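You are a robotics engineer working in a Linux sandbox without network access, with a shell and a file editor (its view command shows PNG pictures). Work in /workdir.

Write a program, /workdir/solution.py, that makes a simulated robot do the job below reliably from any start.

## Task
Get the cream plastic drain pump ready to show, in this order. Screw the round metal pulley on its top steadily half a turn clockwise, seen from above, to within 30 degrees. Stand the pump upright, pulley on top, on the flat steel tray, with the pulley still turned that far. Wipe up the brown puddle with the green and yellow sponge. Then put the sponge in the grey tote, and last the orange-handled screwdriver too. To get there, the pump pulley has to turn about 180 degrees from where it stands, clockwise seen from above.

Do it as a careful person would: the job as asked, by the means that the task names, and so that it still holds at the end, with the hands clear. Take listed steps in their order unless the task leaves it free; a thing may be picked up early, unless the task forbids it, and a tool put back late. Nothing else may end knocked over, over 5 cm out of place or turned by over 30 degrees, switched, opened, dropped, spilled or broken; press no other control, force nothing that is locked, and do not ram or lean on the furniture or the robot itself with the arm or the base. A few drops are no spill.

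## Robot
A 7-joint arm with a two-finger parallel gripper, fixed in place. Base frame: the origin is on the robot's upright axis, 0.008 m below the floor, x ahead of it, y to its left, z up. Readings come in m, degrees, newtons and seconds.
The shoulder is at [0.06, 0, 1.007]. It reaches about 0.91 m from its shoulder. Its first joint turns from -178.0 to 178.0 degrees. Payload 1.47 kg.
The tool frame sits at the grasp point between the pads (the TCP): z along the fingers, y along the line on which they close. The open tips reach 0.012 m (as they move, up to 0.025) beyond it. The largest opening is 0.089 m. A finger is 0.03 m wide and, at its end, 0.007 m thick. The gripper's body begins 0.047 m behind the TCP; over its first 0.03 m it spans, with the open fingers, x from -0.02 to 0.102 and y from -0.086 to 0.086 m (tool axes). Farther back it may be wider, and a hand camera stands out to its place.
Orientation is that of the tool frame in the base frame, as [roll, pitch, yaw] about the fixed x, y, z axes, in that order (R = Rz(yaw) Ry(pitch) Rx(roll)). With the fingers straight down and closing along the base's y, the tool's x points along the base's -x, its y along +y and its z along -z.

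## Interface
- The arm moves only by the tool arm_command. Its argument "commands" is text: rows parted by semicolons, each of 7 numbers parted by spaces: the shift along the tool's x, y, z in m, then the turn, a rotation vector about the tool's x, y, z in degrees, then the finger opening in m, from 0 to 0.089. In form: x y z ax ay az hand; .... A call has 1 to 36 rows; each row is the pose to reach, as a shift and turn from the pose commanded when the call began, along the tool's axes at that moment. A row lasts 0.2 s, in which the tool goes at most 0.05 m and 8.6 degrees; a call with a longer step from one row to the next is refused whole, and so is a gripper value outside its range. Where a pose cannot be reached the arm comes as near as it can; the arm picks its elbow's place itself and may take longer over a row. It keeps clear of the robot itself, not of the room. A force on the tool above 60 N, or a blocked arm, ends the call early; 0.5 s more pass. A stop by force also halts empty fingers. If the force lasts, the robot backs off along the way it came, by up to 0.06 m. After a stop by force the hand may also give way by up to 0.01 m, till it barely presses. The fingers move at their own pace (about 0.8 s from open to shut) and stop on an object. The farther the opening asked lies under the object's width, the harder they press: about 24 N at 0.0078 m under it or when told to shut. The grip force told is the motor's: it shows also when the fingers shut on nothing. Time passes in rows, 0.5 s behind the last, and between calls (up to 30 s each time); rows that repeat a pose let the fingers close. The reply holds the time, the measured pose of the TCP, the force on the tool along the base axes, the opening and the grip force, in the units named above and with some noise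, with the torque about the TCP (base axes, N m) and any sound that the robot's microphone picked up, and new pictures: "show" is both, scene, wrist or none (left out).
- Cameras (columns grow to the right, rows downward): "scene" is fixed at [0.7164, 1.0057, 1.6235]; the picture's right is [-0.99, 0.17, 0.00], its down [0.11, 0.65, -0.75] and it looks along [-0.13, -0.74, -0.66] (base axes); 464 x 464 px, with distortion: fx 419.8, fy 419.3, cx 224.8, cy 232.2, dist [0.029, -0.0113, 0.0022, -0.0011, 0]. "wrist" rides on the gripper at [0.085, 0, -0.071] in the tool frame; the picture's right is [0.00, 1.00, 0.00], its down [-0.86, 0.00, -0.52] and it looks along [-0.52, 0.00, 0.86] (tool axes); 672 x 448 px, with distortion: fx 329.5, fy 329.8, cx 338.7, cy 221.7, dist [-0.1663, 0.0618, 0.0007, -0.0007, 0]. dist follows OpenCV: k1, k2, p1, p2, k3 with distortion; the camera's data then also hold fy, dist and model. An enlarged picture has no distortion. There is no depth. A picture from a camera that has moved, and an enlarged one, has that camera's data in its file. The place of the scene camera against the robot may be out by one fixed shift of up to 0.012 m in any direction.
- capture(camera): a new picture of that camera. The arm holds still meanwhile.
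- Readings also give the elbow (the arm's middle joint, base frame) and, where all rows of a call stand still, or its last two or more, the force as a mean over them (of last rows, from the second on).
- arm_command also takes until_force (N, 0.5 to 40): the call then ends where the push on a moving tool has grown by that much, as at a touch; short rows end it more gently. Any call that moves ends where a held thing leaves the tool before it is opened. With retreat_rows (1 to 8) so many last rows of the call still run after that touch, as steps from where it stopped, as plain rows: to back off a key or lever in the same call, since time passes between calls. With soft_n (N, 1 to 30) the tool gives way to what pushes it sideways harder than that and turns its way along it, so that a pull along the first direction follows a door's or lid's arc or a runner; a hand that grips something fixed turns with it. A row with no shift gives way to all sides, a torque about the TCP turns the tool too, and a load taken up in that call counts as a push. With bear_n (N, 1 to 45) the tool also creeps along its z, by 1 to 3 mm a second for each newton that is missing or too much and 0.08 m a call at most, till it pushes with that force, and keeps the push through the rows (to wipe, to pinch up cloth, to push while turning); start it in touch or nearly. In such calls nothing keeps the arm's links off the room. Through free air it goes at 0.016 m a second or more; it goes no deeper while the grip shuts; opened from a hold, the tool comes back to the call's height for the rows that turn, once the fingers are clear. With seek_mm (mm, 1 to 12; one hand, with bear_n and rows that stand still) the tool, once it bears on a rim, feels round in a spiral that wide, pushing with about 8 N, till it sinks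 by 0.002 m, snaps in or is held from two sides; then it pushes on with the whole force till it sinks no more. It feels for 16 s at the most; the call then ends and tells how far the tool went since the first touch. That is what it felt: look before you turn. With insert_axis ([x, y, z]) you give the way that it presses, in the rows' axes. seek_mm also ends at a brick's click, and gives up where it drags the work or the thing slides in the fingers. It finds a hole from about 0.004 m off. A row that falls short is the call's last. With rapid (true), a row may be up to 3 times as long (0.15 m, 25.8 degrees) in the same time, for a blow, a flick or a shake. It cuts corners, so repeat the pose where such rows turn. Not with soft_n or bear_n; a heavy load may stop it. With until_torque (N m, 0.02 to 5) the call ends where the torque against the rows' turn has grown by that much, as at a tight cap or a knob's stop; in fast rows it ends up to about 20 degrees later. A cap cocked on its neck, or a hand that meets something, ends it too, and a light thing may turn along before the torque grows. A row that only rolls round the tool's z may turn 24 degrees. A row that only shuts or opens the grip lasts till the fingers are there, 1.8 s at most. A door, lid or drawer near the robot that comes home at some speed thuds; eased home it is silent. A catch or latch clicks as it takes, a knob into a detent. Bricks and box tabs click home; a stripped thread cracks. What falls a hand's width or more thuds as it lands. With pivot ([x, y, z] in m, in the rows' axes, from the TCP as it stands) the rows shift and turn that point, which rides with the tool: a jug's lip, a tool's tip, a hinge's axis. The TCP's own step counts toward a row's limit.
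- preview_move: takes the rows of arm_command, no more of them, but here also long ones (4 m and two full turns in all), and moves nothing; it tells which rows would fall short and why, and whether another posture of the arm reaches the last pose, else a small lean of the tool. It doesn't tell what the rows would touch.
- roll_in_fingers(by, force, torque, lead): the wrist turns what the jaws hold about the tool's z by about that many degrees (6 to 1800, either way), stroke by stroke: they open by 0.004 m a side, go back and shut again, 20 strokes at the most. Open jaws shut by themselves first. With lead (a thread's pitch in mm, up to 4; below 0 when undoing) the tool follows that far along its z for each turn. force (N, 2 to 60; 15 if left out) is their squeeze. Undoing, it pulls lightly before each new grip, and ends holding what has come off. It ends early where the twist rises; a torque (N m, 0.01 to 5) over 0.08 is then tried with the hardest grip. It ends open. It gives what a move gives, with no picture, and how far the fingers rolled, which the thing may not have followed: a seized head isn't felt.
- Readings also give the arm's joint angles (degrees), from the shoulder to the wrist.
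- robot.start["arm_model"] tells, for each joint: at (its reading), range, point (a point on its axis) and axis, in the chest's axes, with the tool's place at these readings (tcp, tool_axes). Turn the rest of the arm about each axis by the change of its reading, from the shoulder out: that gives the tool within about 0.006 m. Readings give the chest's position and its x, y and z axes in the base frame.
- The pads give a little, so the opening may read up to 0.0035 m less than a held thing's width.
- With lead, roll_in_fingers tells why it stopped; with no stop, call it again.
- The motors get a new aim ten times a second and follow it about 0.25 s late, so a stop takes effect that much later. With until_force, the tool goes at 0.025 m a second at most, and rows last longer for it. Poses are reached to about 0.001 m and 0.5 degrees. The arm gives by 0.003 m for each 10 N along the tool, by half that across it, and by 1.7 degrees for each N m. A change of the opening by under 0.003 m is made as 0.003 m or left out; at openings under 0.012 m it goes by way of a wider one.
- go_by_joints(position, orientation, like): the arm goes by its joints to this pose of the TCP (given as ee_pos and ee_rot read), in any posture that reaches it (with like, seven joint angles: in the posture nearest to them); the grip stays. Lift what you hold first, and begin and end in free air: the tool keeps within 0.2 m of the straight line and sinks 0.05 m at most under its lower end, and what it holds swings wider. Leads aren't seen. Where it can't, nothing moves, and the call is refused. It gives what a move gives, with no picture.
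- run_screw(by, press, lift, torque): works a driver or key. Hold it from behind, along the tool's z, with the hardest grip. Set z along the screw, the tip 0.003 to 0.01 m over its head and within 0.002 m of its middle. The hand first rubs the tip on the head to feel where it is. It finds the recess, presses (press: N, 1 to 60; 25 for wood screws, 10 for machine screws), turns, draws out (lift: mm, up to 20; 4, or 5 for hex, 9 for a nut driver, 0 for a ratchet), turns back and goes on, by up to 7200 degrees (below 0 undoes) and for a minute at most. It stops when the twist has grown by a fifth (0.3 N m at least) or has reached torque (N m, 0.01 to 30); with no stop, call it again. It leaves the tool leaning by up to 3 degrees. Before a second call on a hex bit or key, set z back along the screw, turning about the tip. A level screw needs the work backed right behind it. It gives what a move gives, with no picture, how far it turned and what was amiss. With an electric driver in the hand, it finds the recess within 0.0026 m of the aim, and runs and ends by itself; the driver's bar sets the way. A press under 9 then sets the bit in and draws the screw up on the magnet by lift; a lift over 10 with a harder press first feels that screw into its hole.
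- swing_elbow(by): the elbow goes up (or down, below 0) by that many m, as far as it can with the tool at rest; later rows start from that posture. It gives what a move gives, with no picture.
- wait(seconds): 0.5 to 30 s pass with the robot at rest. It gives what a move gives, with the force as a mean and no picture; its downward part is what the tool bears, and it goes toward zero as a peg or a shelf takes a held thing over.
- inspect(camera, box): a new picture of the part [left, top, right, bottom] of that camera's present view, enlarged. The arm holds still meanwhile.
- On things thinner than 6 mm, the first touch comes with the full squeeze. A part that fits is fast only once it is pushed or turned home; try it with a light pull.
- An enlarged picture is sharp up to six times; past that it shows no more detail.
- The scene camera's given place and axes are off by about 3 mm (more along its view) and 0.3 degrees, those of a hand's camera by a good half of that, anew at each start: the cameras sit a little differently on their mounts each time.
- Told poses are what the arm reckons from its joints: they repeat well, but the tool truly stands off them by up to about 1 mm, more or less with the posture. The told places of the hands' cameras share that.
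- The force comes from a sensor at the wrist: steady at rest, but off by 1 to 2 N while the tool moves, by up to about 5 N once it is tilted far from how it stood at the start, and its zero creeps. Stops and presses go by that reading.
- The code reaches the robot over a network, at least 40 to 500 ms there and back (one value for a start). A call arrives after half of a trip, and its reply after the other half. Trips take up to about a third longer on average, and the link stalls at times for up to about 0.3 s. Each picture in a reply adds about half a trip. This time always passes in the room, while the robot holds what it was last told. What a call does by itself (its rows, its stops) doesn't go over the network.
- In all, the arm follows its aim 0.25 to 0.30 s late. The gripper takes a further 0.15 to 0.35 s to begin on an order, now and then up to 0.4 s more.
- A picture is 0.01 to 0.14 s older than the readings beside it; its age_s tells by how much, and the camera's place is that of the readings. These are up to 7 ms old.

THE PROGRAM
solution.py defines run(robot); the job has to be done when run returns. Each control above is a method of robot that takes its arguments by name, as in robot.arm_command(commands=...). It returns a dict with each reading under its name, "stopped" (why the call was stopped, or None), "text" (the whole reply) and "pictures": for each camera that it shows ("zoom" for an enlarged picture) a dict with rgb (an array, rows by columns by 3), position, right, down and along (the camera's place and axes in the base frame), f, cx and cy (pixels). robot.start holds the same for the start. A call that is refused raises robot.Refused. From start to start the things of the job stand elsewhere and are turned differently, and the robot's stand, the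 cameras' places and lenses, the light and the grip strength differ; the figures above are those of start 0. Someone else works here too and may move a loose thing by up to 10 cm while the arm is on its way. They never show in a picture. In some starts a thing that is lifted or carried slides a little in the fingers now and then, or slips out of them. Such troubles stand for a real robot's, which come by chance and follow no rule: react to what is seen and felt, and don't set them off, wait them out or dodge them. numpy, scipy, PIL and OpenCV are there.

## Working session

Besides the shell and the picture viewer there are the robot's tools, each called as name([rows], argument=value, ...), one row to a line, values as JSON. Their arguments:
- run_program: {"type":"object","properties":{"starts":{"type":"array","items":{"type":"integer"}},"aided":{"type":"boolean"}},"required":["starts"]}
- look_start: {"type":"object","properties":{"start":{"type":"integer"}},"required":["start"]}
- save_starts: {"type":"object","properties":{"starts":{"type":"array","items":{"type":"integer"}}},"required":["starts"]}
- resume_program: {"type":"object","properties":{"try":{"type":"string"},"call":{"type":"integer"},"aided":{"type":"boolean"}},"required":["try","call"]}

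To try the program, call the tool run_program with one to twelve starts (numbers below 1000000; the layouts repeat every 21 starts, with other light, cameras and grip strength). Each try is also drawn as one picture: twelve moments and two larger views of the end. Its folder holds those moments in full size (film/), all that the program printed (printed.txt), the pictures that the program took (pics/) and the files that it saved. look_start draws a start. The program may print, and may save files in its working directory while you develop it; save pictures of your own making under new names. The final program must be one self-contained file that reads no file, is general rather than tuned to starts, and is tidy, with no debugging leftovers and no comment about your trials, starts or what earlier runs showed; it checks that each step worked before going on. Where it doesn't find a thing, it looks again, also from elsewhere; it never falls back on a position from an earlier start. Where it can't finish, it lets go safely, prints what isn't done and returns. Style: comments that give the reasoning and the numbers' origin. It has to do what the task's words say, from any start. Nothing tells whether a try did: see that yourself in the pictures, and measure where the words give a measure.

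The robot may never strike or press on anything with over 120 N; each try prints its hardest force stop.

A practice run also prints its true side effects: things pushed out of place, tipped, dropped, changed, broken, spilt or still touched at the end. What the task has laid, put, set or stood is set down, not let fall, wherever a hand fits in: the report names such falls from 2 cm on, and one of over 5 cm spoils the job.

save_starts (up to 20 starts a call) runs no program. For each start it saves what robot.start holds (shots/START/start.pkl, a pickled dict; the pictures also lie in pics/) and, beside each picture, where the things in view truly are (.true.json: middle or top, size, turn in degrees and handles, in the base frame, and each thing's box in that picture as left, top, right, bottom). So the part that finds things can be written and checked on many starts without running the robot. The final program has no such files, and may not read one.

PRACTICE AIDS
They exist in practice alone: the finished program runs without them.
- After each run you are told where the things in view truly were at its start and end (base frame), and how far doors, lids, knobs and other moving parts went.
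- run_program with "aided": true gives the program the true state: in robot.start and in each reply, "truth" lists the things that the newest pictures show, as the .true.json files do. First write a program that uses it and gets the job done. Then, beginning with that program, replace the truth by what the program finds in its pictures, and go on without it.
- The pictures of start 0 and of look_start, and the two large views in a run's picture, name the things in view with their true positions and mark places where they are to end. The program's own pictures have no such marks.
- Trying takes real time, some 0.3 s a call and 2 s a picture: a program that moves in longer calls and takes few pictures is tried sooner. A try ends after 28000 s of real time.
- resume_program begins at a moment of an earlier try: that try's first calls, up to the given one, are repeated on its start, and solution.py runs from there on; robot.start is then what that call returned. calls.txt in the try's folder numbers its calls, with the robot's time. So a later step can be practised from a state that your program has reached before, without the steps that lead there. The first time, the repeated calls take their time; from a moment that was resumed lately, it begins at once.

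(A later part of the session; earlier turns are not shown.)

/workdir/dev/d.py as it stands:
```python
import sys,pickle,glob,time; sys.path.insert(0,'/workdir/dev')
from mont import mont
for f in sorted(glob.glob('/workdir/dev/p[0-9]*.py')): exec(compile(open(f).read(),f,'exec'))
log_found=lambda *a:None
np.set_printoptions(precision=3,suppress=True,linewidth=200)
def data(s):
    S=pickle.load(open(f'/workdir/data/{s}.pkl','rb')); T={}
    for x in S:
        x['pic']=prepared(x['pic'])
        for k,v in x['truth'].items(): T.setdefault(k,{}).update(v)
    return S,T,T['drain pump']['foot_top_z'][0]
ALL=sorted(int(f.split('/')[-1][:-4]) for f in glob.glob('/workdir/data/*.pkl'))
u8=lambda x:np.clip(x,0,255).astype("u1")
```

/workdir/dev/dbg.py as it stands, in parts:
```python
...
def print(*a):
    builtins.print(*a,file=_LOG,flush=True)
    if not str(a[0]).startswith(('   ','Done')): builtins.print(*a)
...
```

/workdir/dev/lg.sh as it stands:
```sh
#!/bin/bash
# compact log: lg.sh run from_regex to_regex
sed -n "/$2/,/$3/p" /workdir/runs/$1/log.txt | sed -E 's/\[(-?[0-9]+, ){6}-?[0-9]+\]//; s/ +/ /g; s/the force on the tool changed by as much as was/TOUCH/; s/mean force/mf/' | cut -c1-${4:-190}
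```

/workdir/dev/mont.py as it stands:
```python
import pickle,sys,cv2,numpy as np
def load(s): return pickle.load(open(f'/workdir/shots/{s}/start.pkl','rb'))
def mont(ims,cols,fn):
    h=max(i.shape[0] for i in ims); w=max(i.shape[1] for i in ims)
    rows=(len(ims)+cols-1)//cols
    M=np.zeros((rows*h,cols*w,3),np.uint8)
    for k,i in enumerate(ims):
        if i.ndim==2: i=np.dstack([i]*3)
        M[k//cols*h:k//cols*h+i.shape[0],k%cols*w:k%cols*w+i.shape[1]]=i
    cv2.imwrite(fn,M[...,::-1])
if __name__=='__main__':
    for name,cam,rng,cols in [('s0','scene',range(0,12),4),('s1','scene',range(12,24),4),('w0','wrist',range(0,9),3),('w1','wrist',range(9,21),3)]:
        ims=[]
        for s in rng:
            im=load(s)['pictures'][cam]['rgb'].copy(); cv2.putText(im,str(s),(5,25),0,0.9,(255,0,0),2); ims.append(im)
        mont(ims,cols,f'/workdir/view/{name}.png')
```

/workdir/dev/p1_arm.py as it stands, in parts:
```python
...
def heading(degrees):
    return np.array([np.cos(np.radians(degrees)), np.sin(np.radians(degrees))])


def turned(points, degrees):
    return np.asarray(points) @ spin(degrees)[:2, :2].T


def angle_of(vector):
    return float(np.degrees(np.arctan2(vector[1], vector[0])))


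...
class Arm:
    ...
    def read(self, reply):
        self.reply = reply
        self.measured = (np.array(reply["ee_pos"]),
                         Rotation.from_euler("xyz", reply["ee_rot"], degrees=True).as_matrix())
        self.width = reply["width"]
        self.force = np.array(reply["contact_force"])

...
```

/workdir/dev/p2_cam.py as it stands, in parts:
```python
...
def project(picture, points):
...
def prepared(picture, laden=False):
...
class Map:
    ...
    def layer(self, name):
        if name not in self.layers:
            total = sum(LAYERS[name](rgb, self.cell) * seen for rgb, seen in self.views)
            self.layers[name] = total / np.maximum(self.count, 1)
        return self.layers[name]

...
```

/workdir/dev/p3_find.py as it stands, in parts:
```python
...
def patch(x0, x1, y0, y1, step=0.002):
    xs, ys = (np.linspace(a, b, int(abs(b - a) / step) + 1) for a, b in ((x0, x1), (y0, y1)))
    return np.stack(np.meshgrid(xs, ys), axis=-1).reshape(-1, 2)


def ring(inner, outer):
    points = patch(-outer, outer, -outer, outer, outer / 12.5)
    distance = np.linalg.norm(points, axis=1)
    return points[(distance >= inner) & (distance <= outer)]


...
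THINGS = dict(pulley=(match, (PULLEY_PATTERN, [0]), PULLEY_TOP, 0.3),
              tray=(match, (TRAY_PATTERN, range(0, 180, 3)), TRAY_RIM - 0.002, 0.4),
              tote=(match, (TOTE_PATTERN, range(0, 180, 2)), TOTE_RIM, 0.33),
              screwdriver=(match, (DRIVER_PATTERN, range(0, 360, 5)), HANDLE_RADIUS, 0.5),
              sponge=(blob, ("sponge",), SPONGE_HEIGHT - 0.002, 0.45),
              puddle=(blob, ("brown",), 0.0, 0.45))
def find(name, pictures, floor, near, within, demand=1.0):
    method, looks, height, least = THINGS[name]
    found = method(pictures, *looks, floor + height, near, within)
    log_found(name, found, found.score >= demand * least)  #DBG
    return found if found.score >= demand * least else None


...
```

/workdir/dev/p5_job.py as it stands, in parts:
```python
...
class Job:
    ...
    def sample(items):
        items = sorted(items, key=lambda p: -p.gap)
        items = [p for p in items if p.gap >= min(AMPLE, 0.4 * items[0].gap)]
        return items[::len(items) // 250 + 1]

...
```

```bash
cd /workdir && tail -12 runs/011_start1/log.txt | cut -c1-200; grep -E "MISSED|joints|short|DRAW|LEFT [1-9]" runs/011_*/log.txt | cut -c1-170; dev/lg.sh 011_start9 "Done: put the sponge" XXX 170
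```

```text
   t=195.7 [0.5492 0.2894 0.8422] err [0.  0.3 0.3] 0.3 F [0.2, 0.3, 0.3] T [-0.08, 0.02, 0.01] w 0.0459 4.1 [146, -43, -118, 116, -16, 32, -61]  
   WIPE 4.000505528518602 [[[0.718, 0.278], [0.674, 0.365]], [[0.737, 0.288], [0.693, 0.375]]]
   t=197.5 [0.5492 0.2893 0.9555] err [0.  0.2 0.3] 0.3 F [0.0, -0.1, 0.1] T [-0.02, 0.0, -0.01] w 0.0459 4.6 [137, -34, -105, 111, -8, 46, -61]  
   t=200.7 [0.7143 0.2761 0.9554] err [0.5 0.2 0.2] 0.2 F [0.2, -0.6, 0.4] T [0.05, 0.04, 0.05] w 0.0459 4.6 [166, -38, -134, 90, -39, 36, 19]  
   t=202.8 [0.6593 0.253  1.1053] err [0.4 0.3 0.1] 0.2 F [0.4, -0.8, 0.2] T [0.08, 0.07, 0.06] w 0.0459 4.6 [149, -22, -115, 91, -26, 50, 11]  
Stopped: it found no way there; nothing moved. Not done: wipe up the puddle; put the sponge in the tote; put the screwdriver in the tote.
   t=206.2 [0.5494 0.2895 0.955 ] err [ 0.2  0.4 -0.2] 0.2 F [0.1, 0.1, -0.2] T [-0.02, 0.02, 0.02] w 0.0459 4.6 [134, -47, -97, 110, -26, 50, -49]  
   t=213.3 [0.5496 0.2895 0.7971] err [0.4 0.4 1.2] 0.2 F [0.1, -0.2, 2.2] T [-0.06, 0.02, 0.02] w 0.0464 5.3 [144, -57, -116, 114, -38, 32, -49]  
   t=214.9 [0.5503 0.2896 0.7948] err [ 1.1  0.5 -0. ] 0.2 F [0.1, -0.1, 3.4] T [-0.06, 0.06, 0.03] w 0.0467 5.8 [144, -57, -116, 114, -38, 32, -49] stopped in row 4: the force on the tool changed by 
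   t=216.5 [0.5497 0.2896 0.794 ] err [ 0.5  0.5 -0.8] 0.2 F [0.1, 0.4, 0.4] T [-0.09, 0.01, 0.02] w 0.0815 0.0 [144, -57, -116, 114, -38, 32, -49]  [('mean force', [0.17, 0.14, 1.35])]
   t=218.2 [0.5495 0.2768 0.8401] err [ 0.   0.2 -1.4] 0.2 F [0.3, 0.2, 0.3] T [-0.07, 0.04, 0.02] w 0.0815 0.1 [138, -54, -109, 116, -35, 37, -50]  
   t=220.0 [0.5502 0.2768 0.9544] err [ 0.7  0.2 -0.8] 0.2 F [0.0, 0.5, -0.2] T [-0.07, 0.0, 0.0] w 0.0815 0.0 [132, -48, -96, 110, -28, 50, -49]  
runs/011_start0/log.txt:   joints [ 0.  -0.2  0.3] [2.0, -27.5, 0.2, 114.0, 0.5, 51.5, -0.4] None
runs/011_start1/log.txt:   joints [-0.2  0.5 -0.3] [55.7, -27.5, 1.3, 114.1, 0.9, 51.4, -0.4] None
runs/011_start11/log.txt:   joints [ 0.3 -0.  -0.1] [-74.4, -27.5, -1.8, 114.0, -2.0, 51.6, 1.3] None
runs/011_start11/log.txt:   MISSED #41 screwdriver ([0.7211, -0.0707], 331, 0.32, '') true [[0.714, -0.067, 0.771]] -28.0
runs/011_start11/log.txt:   MISSED #42 screwdriver ([0.3964, -0.7908], 316, 0.47, '') true [[0.391, -0.785, 0.775]] -48.0
runs/011_start13/log.txt:   joints [0.1 0.  0.1] [-85.9, -27.5, 0.3, 114.0, 0.7, 51.5, -0.7] None
runs/011_start13/log.txt:   MISSED #19 pulley ([0.7027, -0.5207], 1, 0.19, '') true [[0.702, -0.521, 0.876]] None
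runs/011_start13/log.txt:   MISSED #41 screwdriver ([0.8639, -0.1323], 196, 0.49, '') true [[0.87, -0.132, 0.765]] -162.0
runs/011_start16/log.txt:   joints [ 0.  -0.2  0.2] [63.5, -27.5, 1.2, 113.9, 1.2, 51.5, -1.1] None
runs/011_start16/log.txt:   MISSED #41 screwdriver ([0.5776, 0.5453], 52, 0.33, '') true [[0.579, 0.544, 0.768]] -131.0
runs/011_start2/log.txt:   joints [ 0.1  0.3 -0.3] [23.6, -27.6, 1.8, 114.1, 1.6, 51.3, -0.8] None
runs/011_start2/log.txt:   MISSED #18 pulley ([0.8909, 0.0668], 1, 0.15, '') true [[0.89, 0.067, 0.877]] None
runs/011_start2/log.txt:   MISSED #22 pulley ([0.8913, 0.0663], 0, 0.11, '') true [[0.89, 0.067, 0.877]] None
runs/011_start2/log.txt:   MISSED #26 pulley ([0.8912, 0.0666], -2, 0.15, '') true [[0.89, 0.067, 0.877]] None
runs/011_start2/log.txt:   MISSED #30 pulley ([0.8912, 0.0663], -1, 0.09, '') true [[0.89, 0.067, 0.877]] None
runs/011_start2/log.txt:   MISSED #35 pulley ([0.8946, 0.066], 1, 0.13, '') true [[0.89, 0.067, 0.877]] None
runs/011_start2/log.txt:   MISSED #55 screwdriver ([0.6733, 0.3517], 91, 0.46, '') true [[0.667, 0.345, 0.766]] 91.0
runs/011_start2/log.txt:   MISSED #58 screwdriver ([0.6729, 0.3519], 91, 0.42, '') true [[0.667, 0.345, 0.766]] 91.0
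runs/011_start3/log.txt:   joints [ 0.1 -0.7 -0.3] [-50.9, -27.5, -1.5, 114.2, -1.3, 51.2, 0.9] None
runs/011_start3/log.txt:   MISSED #19 pulley ([0.7685, -0.4464], 1, 0.19, '') true [[0.767, -0.448, 0.882]] None
runs/011_start4/log.txt:   joints [ 0.4  0.4 -0.3] [41.4, -27.4, 1.0, 113.8, 1.1, 51.6, -0.9] None
runs/011_start4/log.txt:   MISSED #19 pulley ([0.5952, 0.6293], 2, 0.13, '') true [[0.597, 0.63, 0.884]] None
runs/011_start4/log.txt:   MISSED #41 screwdriver ([0.1447, 0.8484], 78, 0.29, '') true [[0.141, 0.846, 0.773]] -99.0
runs/011_start6/log.txt:   joints [ 0.1  0.1 -0.1] [21.0, -27.5, 1.5, 114.0, 1.4, 51.4, -1.1] None
runs/011_start7/log.txt:   joints [-0.3 -0.3 -0.3] [50.4, -27.5, 0.9, 113.9, 1.0, 51.8, -0.7] None
runs/011_start8/log.txt:   joints [ 0.   0.  -0.6] [82.1, -27.5, 2.0, 114.0, 1.4, 51.6, -0.8] None
runs/011_start8/log.txt:   MISSED #19 pulley ([0.6498, 0.5764], 3, 0.2, '') true [[0.652, 0.577, 0.889]] None
runs/011_start8/log.txt:   MISSED #41 screwdriver ([0.2077, 0.6937], 11, 0.35, '') true [[0.206, 0.693, 0.778]] 12.0
runs/011_start9/log.txt:   joints [-0.3 -0.4 -0.1] [42.7, -27.6, 0.8, 114.1, 0.7, 51.5, -0.5] None
runs/011_start9/log.txt:   MISSED #19 pulley ([0.8603, 0.0159], -2, -0.01, '') true [[0.842, 0.012, 0.884]] None
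runs/011_start9/log.txt:   MISSED #41 screwdriver ([0.6732, 0.394], 184, 0.28, '') true [[0.683, 0.395, 0.773]] -174.0
runs/011_start9/log.txt:   MISSED #45 screwdriver ([0.6885, 0.3491], 176, 0.34, '') true [[0.698, 0.347, 0.773]] 176.0
runs/011_start9/log.txt:   MISSED #48 screwdriver ([0.7154, 0.3418], 351, 0.32, '') true [[0.712, 0.342, 0.773]] 171.0
Done: put the sponge in the tote.
 t=293.1 [0.6339 0.3653 0.957 ] err [ 1.7 -0.3 -1.1] 0.3 F [0.0, -0.8, -0.2] T [0.1, -0.03, 0.05] w 0.0887 0.1 
 FOUND #39 screwdriver ([0.6745, 0.3925], 186, 0.72, '') true [[0.683, 0.395, 0.773]] -174.0
 PICK 35 0 0.014500000000000004 -26.548123005537832 PLACE [ 0.79016671 -0.42998354] -2.171143056229795 0.03163569520335982
 t=301.7 [0.6436 0.3887 0.9563] err [ 1.8 -0.3 -1.8] 0.3 F [0.7, 0.0, -0.1] T [0.0, 0.06, 0.01] w 0.0887 0.0 
 t=304.4 [0.6424 0.3898 0.8695] err [ 0.6 0.8 -0.7] 0.2 F [0.8, 0.4, -0.2] T [-0.04, 0.06, -0.02] w 0.0887 0.2 
 FOUND #40 screwdriver ([0.6736, 0.3938], 185, 0.67, '') true [[0.683, 0.395, 0.773]] -174.0
 t=309.9 [0.6687 0.3923 0.7877] err [ 1.2 0.6 -0.6] 0.2 F [0.3, 0.3, -0.1] T [-0.03, 0.0, -0.02] w 0.0576 0.0 
 MISSED #41 screwdriver ([0.6732, 0.394], 184, 0.28, '') true [[0.683, 0.395, 0.773]] -174.0
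 t=313.1 [0.6684 0.3928 0.7878] err [ 0.9 1.1 -0.5] 0.1 F [0.2, 1.7, 0.3] T [0.03, 0.05, -0.05] w 0.034 23.9 [('mf', [0.27, 0.88, 0.09])]
 t=315.1 [0.6684 0.3921 0.9179] err [ 0.9 0.4 -0.2] 0.3 F [0.4, 0.2, -0.1] T [-0.01, 0.01, 0.0] w 0.0 19.3 stopped in row 6: the held thing left the tool; the commanded p
The screwdriver has slipped out of the fingers.
 t=317.0 [0.6681 0.3924 0.9574] err [ 0.6 0.7 -0.7] 0.3 F [0.2, 0.0, -0.2] T [0.0, 0.0, 0.02] w 0.0887 0.0 
 t=319.9 [0.6263 0.3654 0.9574] err [ 0.8 0.8 -0.7] 0.2 F [-0.1, -0.1, -0.1] T [0.02, -0.05, 0.0] w 0.0887 0.1 
 FOUND #42 screwdriver ([0.6892, 0.3477], 175, 0.74, '') true [[0.698, 0.347, 0.773]] 176.0
 t=322.3 [0.6457 0.3243 0.9577] err [ 0.3 0.8 -0.4] 0.2 F [-0.7, -0.2, -0.4] T [0.06, -0.13, -0.01] w 0.0887 0.1 
 FOUND #43 screwdriver ([0.6889, 0.3475], 176, 0.78, '') true [[0.698, 0.347, 0.773]] 176.0
 PICK 35 0 0.014500000000000004 -33.12465285645408 PLACE [ 0.79016671 -0.42998354] -2.171143056229795 0.03163569520335982
 t=330.8 [0.6566 0.3508 0.9569] err [ 0.5 0.9 -1.2] 0.3 F [0.8, 0.2, -0.3] T [-0.01, 0.06, -0.01] w 0.0887 0.1 
 t=332.7 [0.6576 0.35 0.8695] err [ 1.5 0.1 -0.7] 0.2 F [0.7, -0.1, -0.2] T [0.0, 0.04, 0.0] w 0.0887 0.0 
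 FOUND #44 screwdriver ([0.6888, 0.3492], 176, 0.67, '') true [[0.698, 0.347, 0.773]] 176.0
 t=338.2 [0.683 0.3474 0.7877] err [ 1.2 -0.6 -0.6] 0.2 F [0.8, 0.2, -0.3] T [-0.02, 0.04, -0.02] w 0.058 0.0 
 MISSED #45 screwdriver ([0.6885, 0.3491], 176, 0.34, '') true [[0.698, 0.347, 0.773]] 176.0
 t=341.4 [0.6826 0.3478 0.788 ] err [ 0.8 -0.2 -0.3] 0.3 F [0.2, 1.7, 0.2] T [0.02, 0.01, 0.0] w 0.0337 24.1 [('mf', [0.45, 0.89, -0.04])]
 t=343.4 [0.6823 0.3481 0.9231] err [0.5 0.1 0.2] 0.3 F [0.7, 0.1, -0.3] T [0.0, 0.04, -0.02] w 0.0 19.2 stopped in row 6: the held thing left the tool; the commanded pos
The screwdriver has slipped out of the fingers.
 t=345.3 [0.6819 0.3475 0.9584] err [ 0.1 -0.5 0.3] 0.3 F [0.8, -0.1, -0.2] T [0.02, 0.06, 0.01] w 0.0887 0.1 
 t=347.8 [0.6383 0.3233 0.9594] err [ 0.1 -0.3 1.3] 0.3 F [0.0, -0.5, -0.1] T [0.07, -0.02, 0.03] w 0.0887 0.1 
 FOUND #46 screwdriver ([0.704, 0.3424], 171, 0.7, '') true [[0.712, 0.342, 0.773]] 171.0
 PICK 35 0 0.014500000000000004 -36.82127695313403 PLACE [ 0.79016671 -0.42998354] -2.171143056229795 0.03163569520335982
 t=356.1 [0.6717 0.3473 0.9593] err [ 0.2 -0.1 1.2] 0.4 F [1.2, 0.1, 0.2] T [0.0, 0.13, -0.02] w 0.0887 0.0 
 t=358.0 [0.6721 0.347 0.8704] err [ 0.6 -0.4 0.2] 0.4 F [1.1, 0.0, -0.3] T [0.01, 0.1, 0.0] w 0.0887 0.0 
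 FOUND #47 screwdriver ([0.7038, 0.3427], 170, 0.67, '') true [[0.712, 0.342, 0.773]] 171.0
 t=363.5 [0.6979 0.3427 0.7882] err [ 0.9 -0.8 -0.1] 0.4 F [0.6, 0.4, 0.0] T [-0.04, 0.06, -0.04] w 0.058 0.0 
 MISSED #48 screwdriver ([0.7154, 0.3418], 351, 0.32, '') true [[0.712, 0.342, 0.773]] 171.0
 t=366.7 [0.6977 0.3432 0.7887] err [ 0.7 -0.3 0.4] 0.3 F [1.2, 2.0, 0.8] T [0.01, 0.07, -0.09] w 0.034 23.7 [('mf', [0.84, 1.11, 0.36])]
 t=369.2 [0.6974 0.344 0.9587] err [0.4 0.5 0.6] 0.4 F [1.1, 0.2, -1.1] T [-0.03, 0.07, -0.03] w 0.034 24.4 
 t=376.1 [ 0.7797 -0.4219 0.9613] err [2.4 0.2 3.2] 0.3 F [1.2, 0.5, -1.0] T [-0.08, 0.09, -0.08] w 0.034 24.1 
 t=383.6 [ 0.7865 -0.4268 0.8 ] err [ 2.3 -0.6 3.7] 0.2 F [1.3, 0.5, -1.1] T [-0.08, 0.09, -0.08] w 0.0337 24.0 
 t=386.0 [ 0.787 -0.4265 0.7935] err [ 2.8 -0.3 0. ] 0.3 F [1.4, 0.4, 0.2] T [-0.08, 0.07, -0.08] w 0.0337 24.0 stopped in row 5: TOUCH asked; th 
 t=387.5 [ 0.787 -0.4265 0.7934] err [ 2.8 -0.3 -0.1] 0.2 F [1.1, 0.5, -0.5] T [-0.09, 0.08, -0.07] w 0.0576 0.1 [('mf', [1.1, 0.55, -0.31])]
 t=390.0 [ 0.7742 -0.4198 0.8392] err [ 2.1 -1.4 0.2] 0.2 F [1.1, 0.8, -0.2] T [-0.11, 0.09, -0.1] w 0.0576 0.0 
 t=391.9 [ 0.7738 -0.4188 0.9587] err [ 1.7 -0.4 0.6] 0.2 F [1.1, 0.6, -0.9] T [-0.12, 0.06, -0.09] w 0.0576 0.1 
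 t=393.6 [ 0.7493 -0.4053 0.9585] err [ 2.2 -0.7 0.4] 0.2 F [0.7, 0.6, -0.1] T [-0.06, 0.05, -0.06] w 0.0887 0.0 
 FOUND #49 screwdriver ([0.7914, -0.4289], 147, 0.76, '') true [[0.799, -0.434, 0.777]] 146.0
Done: put the screwdriver in the tote.
```

```bash
cd /workdir && dev/lg.sh 011_start13 "Done: put the sponge" XXX 170 | head -24; python3 - <<'E'
import sys,pickle,cv2
sys.path.insert(0,'dev')
from mont import mont
ims=[]
for r,k in [(2,17),(2,22),(9,19),(13,41),(2,55),(11,42)]:
    im=pickle.load(open(f'runs/011_start{r}/shots.pkl','rb'))[k]['pic']['rgb'].copy(); cv2.putText(im,f'{r}:{k}',(5,25),0,0.9,(255,0,0),2); ims.append(im)
mont(ims,3,'view/a.png')
E
```

```text
Done: put the sponge in the tote.
 t=258.4 [ 0.8406 -0.0644 0.9489] err [ 0.3 -0.9 -1.4] 0.2 F [0.2, -0.6, 0.4] T [0.07, 0.03, 0.03] w 0.089 0.1 
 FOUND #39 screwdriver ([0.8928, -0.0731], 208, 0.65, '') true [[0.895, -0.066, 0.765]] -151.0
 PICK 40 0 0.014500000000000004 33.2296621084854 PLACE [ 0.32843615 -0.81689022] -2.528431905808759 0.021767015664851418
 t=264.4 [ 0.8618 -0.0902 0.9491] err [ 0.6 -0.2 -1.2] 0.3 F [0.2, 0.0, 0.4] T [0.0, 0.04, 0.01] w 0.089 0.1 
 t=266.2 [ 0.8619 -0.0903 0.858 ] err [ 0.7 -0.3 -1.7] 0.2 F [0.3, 0.1, 0.1] T [0.0, 0.03, 0.0] w 0.089 0.0 
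 FOUND #40 screwdriver ([0.8894, -0.0678], 213, 0.68, '') true [[0.895, -0.066, 0.765]] -151.0
 t=270.4 [ 0.881 -0.0787 0.7988] err [0.2 0.7 0.2] 0.1 F [-0.2, 0.1, 0.6] T [-0.05, 0.0, -0.04] w 0.0579 0.1 stopped in row 15: TOUCH asked; t 
 t=272.6 [ 0.8803 -0.0801 0.9517] err [-0.5 -0.7 1.4] 0.3 F [-0.1, 0.0, 0.5] T [-0.01, 0.01, 0.01] w 0.089 0.0 
 t=275.1 [ 0.8431 -0.0692 0.9513] err [ 0.2 -0.5 1. ] 0.3 F [0.3, -0.1, 0.1] T [0.03, 0.04, 0.01] w 0.089 0.1 
 MISSED #41 screwdriver ([0.8639, -0.1323], 196, 0.49, '') true [[0.87, -0.132, 0.765]] -162.0
 t=278.6 [ 0.7645 -0.1932 1.1706] err [-0.6 -0.4 0.3] 0.1 F [-0.1, -0.3, 0.1] T [0.05, -0.01, 0.03] w 0.089 0.1 
 t=281.9 [0.7874 0.0659 1.1711] err [-0.5 -1.2 0.8] 0.2 F [0.0, 0.0, 0.2] T [0.01, 0.01, 0.0] w 0.089 0.1 
 FOUND #43 screwdriver ([0.8634, -0.1318], 199, 0.56, '') true [[0.87, -0.132, 0.765]] -162.0
 t=286.0 [ 0.8133 -0.1245 0.9512] err [-0.8 -0.7 0.9] 0.2 F [0.0, -0.3, 0.2] T [0.04, 0.0, 0.02] w 0.089 0.1 
 FOUND #44 screwdriver ([0.8652, -0.1379], 197, 0.69, '') true [[0.87, -0.132, 0.765]] -162.0
 PICK 30 0 0.0145 27.047310650418694 PLACE [ 0.32429176 -0.79347558] 7.240528649927825 0.0234343088899944
 t=292.0 [ 0.8359 -0.1481 0.9515] err [-0.5 -1.2 1.2] 0.2 F [0.2, -0.2, 0.3] T [0.03, 0.03, 0.02] w 0.089 0.1 
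 t=293.9 [ 0.8362 -0.147 0.8653] err [-0.2 -0.1 0.8] 0.3 F [0.2, -0.2, 0.2] T [0.03, 0.04, 0.01] w 0.089 0.0 
 FOUND #45 screwdriver ([0.8652, -0.1359], 197, 0.62, '') true [[0.87, -0.132, 0.765]] -162.0
 t=299.5 [ 0.8571 -0.1412 0.7813] err [-0.8 -1. 0.7] 0.3 F [-0.1, 0.1, 0.2] T [0.0, -0.02, -0.01] w 0.0579 0.0 
 FOUND #46 screwdriver ([0.8707, -0.1303], 20, 0.37, '') true [[0.87, -0.132, 0.765]] -162.0
 t=301.8 [ 0.8576 -0.1415 0.7821] err [-0.3 -1.3 1.5] 0.2 F [0.1, 0.8, 1.8] T [0.05, -0.04, 0.01] w 0.0333 27.7 [('mf', [-0.39, 0.54, 0.94])]
 t=304.0 [ 0.8498 -0.1402 0.9519] err [-0.2 -1.4 1.6] 0.1 F [-0.3, -0.5, -0.1] T [0.07, -0.03, 0.04] w 0.0333 27.9 
```

View /workdir/view/a.png

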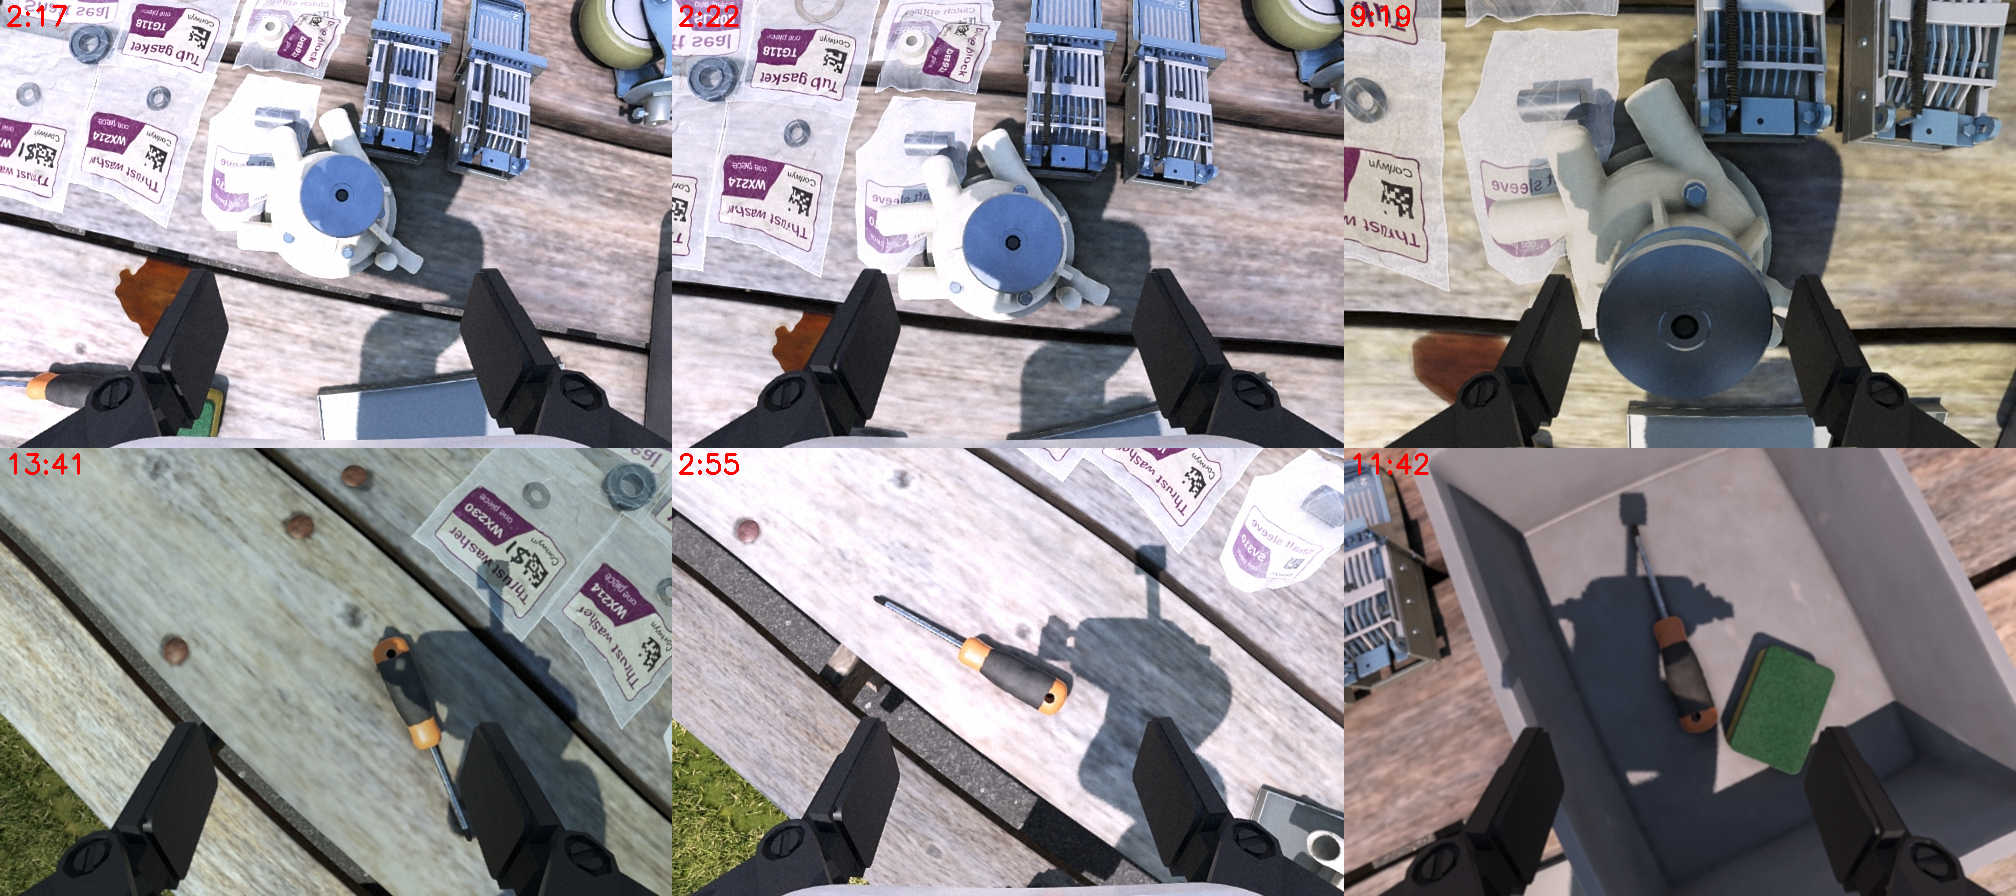

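```bash
cd /workdir && cat > dev/runs.py <<'E'
exec(open('/workdir/dev/d.py').read())
NAME=dict(pulley='pump pulley',tray='steel tray inside',tote='sale box',screwdriver='cross screwdriver',sponge='sponge')
def load(r):
    S=pickle.load(open(r+'/shots.pkl','rb')); T={}
    tab=[x['table'] for x in S][-1]
    for x in S:
        for k,v in x['truth'].items(): T[k]=dict(T.get(k,{}),**v)
        x['T']=dict(T); x['tab']=tab
    return S
def true(T,n):
    t=T[NAME[n]]
    c=np.array(t.get('top',t.get('centre')))
    if n=='pulley': return np.array(t['handles'][0][:2]),0,t['handles'][0][2]+.01
    if n=='screwdriver': h=np.array(t['handles'][0]); return h[:2]+.006*heading(t['yaw']),t['yaw'],h[2]+.002
    if n=='sponge': k=np.array(t['corners']); return c[:2],angle_of(k[2]-k[1]) if np.linalg.norm((k[2]-k[1])[:2])>.075 else angle_of(k[1]-k[0]),c[2]+.014
    return c[:2],t['yaw']+90*(n=='tray'),c[2]
RUNS=sorted(glob.glob('/workdir/runs/01[01]_*'))
E
cat > dev/t2.py <<'E'
exec(open('/workdir/dev/runs.py').read())
def cast(rgb):
    rgb=rgb.astype('f4'); low, high = rgb.min(axis=2), rgb.max(axis=2)
    pale = (low > 0.6 * high) & (low > np.median(low)) & (high < 250)
    if pale.sum()<100: return np.array([np.nan]*2)
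    c=np.log(np.median(rgb[pale] / rgb[pale].mean(axis=1, keepdims=True), axis=0)); return np.array([c[0]-c[2],c[0]-c[1]])
def col(x,n,pts):
    if NAME[n] not in x['truth']: return None
    c,y,z=true(x['T'],n); P=np.c_[turned(pts,y)+c,np.full(len(pts),z)]
    u,v=project(x['pic'],P); p=prepared(x['pic'],x['holding'] is not None)
    if u.min()<2 or v.min()<2 or u.max()>668 or v.max()>440: return None
    u,v=u.round().astype(int),v.round().astype(int)
    if not p['clear'][v,u].all() or x['w']<.085: return None
    q=np.log(x['pic']['rgb'][v,u].astype('f4')+8)
    return np.median(np.c_[q[:,0]-q[:,2],q[:,0]-q[:,1],np.exp(q.max(1))/100],axis=0)
def rng(a): a=np.array([x for x in a if x is not None]); return ' '.join('%.2f..%.2f'%(np.nanmin(a[:,i]),np.nanmax(a[:,i])) for i in range(a.shape[1]))
for r in RUNS:
    S=load(r)
    print(r[-11:],'cast',rng([cast(x['pic']['rgb']) for x in S]),'| pul',rng([col(x,'pulley',ring(.009,.024)) for x in S]),'| cap',rng([col(x,'screwdriver',patch(.028,.046,-.008,.008)) for x in S]),'| tab',rng([col(x,'screwdriver',np.vstack([patch(-.05,.05,y,y) for y in(-.03,.03)])) for x in S])[:24])
E
python3 dev/t2.py
```

```text
/010_start0 cast 0.10..0.25 0.11..0.19 | pul -0.64..-0.35 -0.30..-0.15 1.57..2.34 | cap 0.70..0.77 0.35..0.38 2.38..2.63 | tab 0.18..0.23 0.16..0.19 2.
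010_start14 cast -0.09..0.03 -0.03..0.02 | pul -0.73..-0.03 -0.34..-0.01 1.77..2.63 | cap 0.49..0.74 0.21..0.35 1.15..2.54 | tab -0.49..0.03 -0.21..0.02 
010_start18 cast 0.02..0.18 0.07..0.14 | pul -0.64..-0.37 -0.30..-0.16 1.47..2.14 | cap 0.66..0.91 0.44..0.55 1.24..2.62 | tab -0.28..0.12 -0.06..0.12 
/010_start5 cast 0.00..0.11 -0.05..-0.01 | pul -0.67..-0.38 -0.37..-0.25 1.43..2.30 | cap 0.57..0.84 0.20..0.41 2.04..2.62 | tab 0.00..0.10 -0.05..-0.00 
/011_start0 cast 0.11..0.24 0.11..0.18 | pul -0.63..-0.35 -0.30..-0.15 1.55..2.34 | cap 0.66..0.78 0.35..0.49 1.11..2.63 | tab -0.15..0.23 0.00..0.19 0
/011_start1 cast -0.04..0.01 0.00..0.02 | pul -0.86..-0.51 -0.43..-0.28 1.67..2.56 | cap 0.47..0.72 0.21..0.39 1.80..2.55 | tab -0.02..0.01 0.01..0.02 1
011_start11 cast 0.07..0.20 0.09..0.16 | pul -0.62..0.07 -0.27..0.08 1.26..2.45 | cap 0.64..0.96 0.44..0.57 0.94..2.51 | tab -0.28..0.21 -0.08..0.18 
011_start13 cast -0.09..0.08 -0.08..-0.01 | pul -0.77..-0.51 -0.46..-0.32 1.43..2.17 | cap 0.59..0.96 0.19..0.41 0.97..2.41 | tab -0.35..0.08 -0.20..-0.02
011_start16 cast -0.11..0.06 -0.08..-0.02 | pul -0.75..-0.47 -0.37..-0.25 1.51..2.34 | cap 0.65..0.99 0.26..0.43 1.51..2.37 | tab -0.44..0.03 -0.19..-0.00
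/011_start2 cast -0.09..0.03 0.01..0.06 | pul -0.69..-0.41 -0.29..-0.17 1.66..2.47 | cap 0.28..0.56 0.11..0.38 1.23..2.63 | tab -0.08..0.03 0.00..0.07 1
/011_start3 cast -0.03..0.09 0.02..0.09 | pul -0.73..-0.41 -0.34..-0.19 1.45..2.10 | cap 0.68..0.81 0.28..0.46 1.20..2.28 | tab -0.26..0.07 -0.09..0.09 
/011_start4 cast -0.02..0.08 -0.05..-0.00 | pul -0.67..-0.33 -0.36..-0.23 1.42..2.16 | cap 0.47..0.62 0.14..0.28 1.15..2.55 | tab -0.36..0.06 -0.18..-0.01
/011_start6 cast -0.02..0.14 0.01..0.05 | pul -0.72..-0.42 -0.38..-0.24 1.47..2.07 | cap 0.66..0.80 0.30..0.48 1.22..2.54 | tab -0.23..0.13 -0.06..0.06 
/011_start7 cast 0.04..0.17 0.08..0.15 | pul -0.68..-0.35 -0.29..-0.12 1.06..1.93 | cap 0.67..0.97 0.39..0.54 1.16..2.37 | tab -0.25..0.16 -0.05..0.14 
/011_start8 cast 0.13..0.22 0.07..0.11 | pul -0.51..-0.21 -0.27..-0.14 1.34..2.08 | cap 0.57..0.75 0.21..0.48 1.43..2.63 | tab 0.12..0.20 0.04..0.09 2.
/011_start9 cast 0.04..0.17 0.03..0.08 | pul -0.65..-0.38 -0.34..-0.21 1.08..2.05 | cap 0.32..0.72 0.17..0.45 1.16..2.34 | tab -0.22..0.16 -0.07..0.06 
```

```bash
cd /workdir && cat > dev/t3.py <<'E'
exec(open('/workdir/dev/runs.py').read())
ims=[]
for r,k,n in [('011_start2',22,'pulley'),('011_start9',19,'pulley'),('011_start13',41,'screwdriver'),('011_start2',55,'screwdriver'),('011_start11',42,'screwdriver'),('010_start18',49,'screwdriver')]:
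    x=load('runs/'+r)[k]; p=prepared(x['pic']); c,y,z=true(x['T'],n)
    f=find(n,[p],x['tab'],c,0.03,-9); pat=THINGS[n][1][0]
    m=Map([p],c,0.12,x['tab']+THINGS[n][2],0.004)
    print(r,k,f.xy-c,f.yaw-y,round(f.score,2),[(a,round(float(m.sample(a,turned(q,f.yaw*(n!='pulley'))+f.xy,nn+f.yaw*(n!='pulley')).mean()),2)) for a,q,nn in pat], z-x['tab'])
    m=Map([p],c,0.08,x['tab']+THINGS[n][2],0.002)
    big=lambda a:cv2.resize(u8(a),None,fx=3,fy=3,interpolation=0)
    ims+=[big(m.views[0][0])]+[big(255*np.abs(m.layer(a))) for a in (('blue','spot','edge') if n=='pulley' else ('warm','black','edge'))]
mont(ims,8,'view/a.png')
E
python3 dev/t3.py
```

```text
011_start2 22 [ 0.001 -0.001] -1.289930386107355 0.07 [('edge', 0.35), ('edge', 0.83), ('edge', 0.85), ('edge', 0.79), ('edge', -0.48), ('edge', 0.59), ('edge', 0.73), ('edge', 0.82), ('blue', 0.98), ('spot', 0.78)] 0.13549090833947008
011_start9 19 [-0.001 -0.001] 1.1345884758995533 0.17 [('edge', 0.68), ('edge', 0.76), ('edge', 0.61), ('edge', 0.54), ('edge', 0.3), ('edge', -0.12), ('edge', 0.04), ('edge', 0.17), ('blue', 0.85), ('spot', 0.66)] 0.13589090833947004
011_start13 41 [-0.     0.002] 357.9161168936615 0.49 [('warm', 0.95), ('black', 0.99), ('warm', 0.85), ('not_warm', 0.97), ('edge', 0.82), ('edge', 0.63), ('edge', 0.16)] 0.016690908339470067
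011_start2 55 [0.007 0.001] -0.33204981657979715 0.65 [('warm', 0.85), ('black', 0.98), ('warm', 0.49), ('not_warm', 0.98), ('edge', 0.89), ('edge', 0.63), ('edge', 0.77)] 0.01649090833947009
011_start11 42 [ 0.001 -0.001] 363.772101689662 0.51 [('warm', 0.89), ('black', 1.0), ('warm', 0.91), ('not_warm', 0.99), ('edge', 0.93), ('edge', 0.24), ('edge', 0.49)] 0.02069090833947007
010_start18 49 [0.002 0.017] 354.57917644226853 0.56 [('warm', 0.77), ('black', 0.99), ('warm', 0.58), ('not_warm', 0.87), ('edge', 0.57), ('edge', 0.96), ('edge', 0.39)] 0.016990908339470034
```

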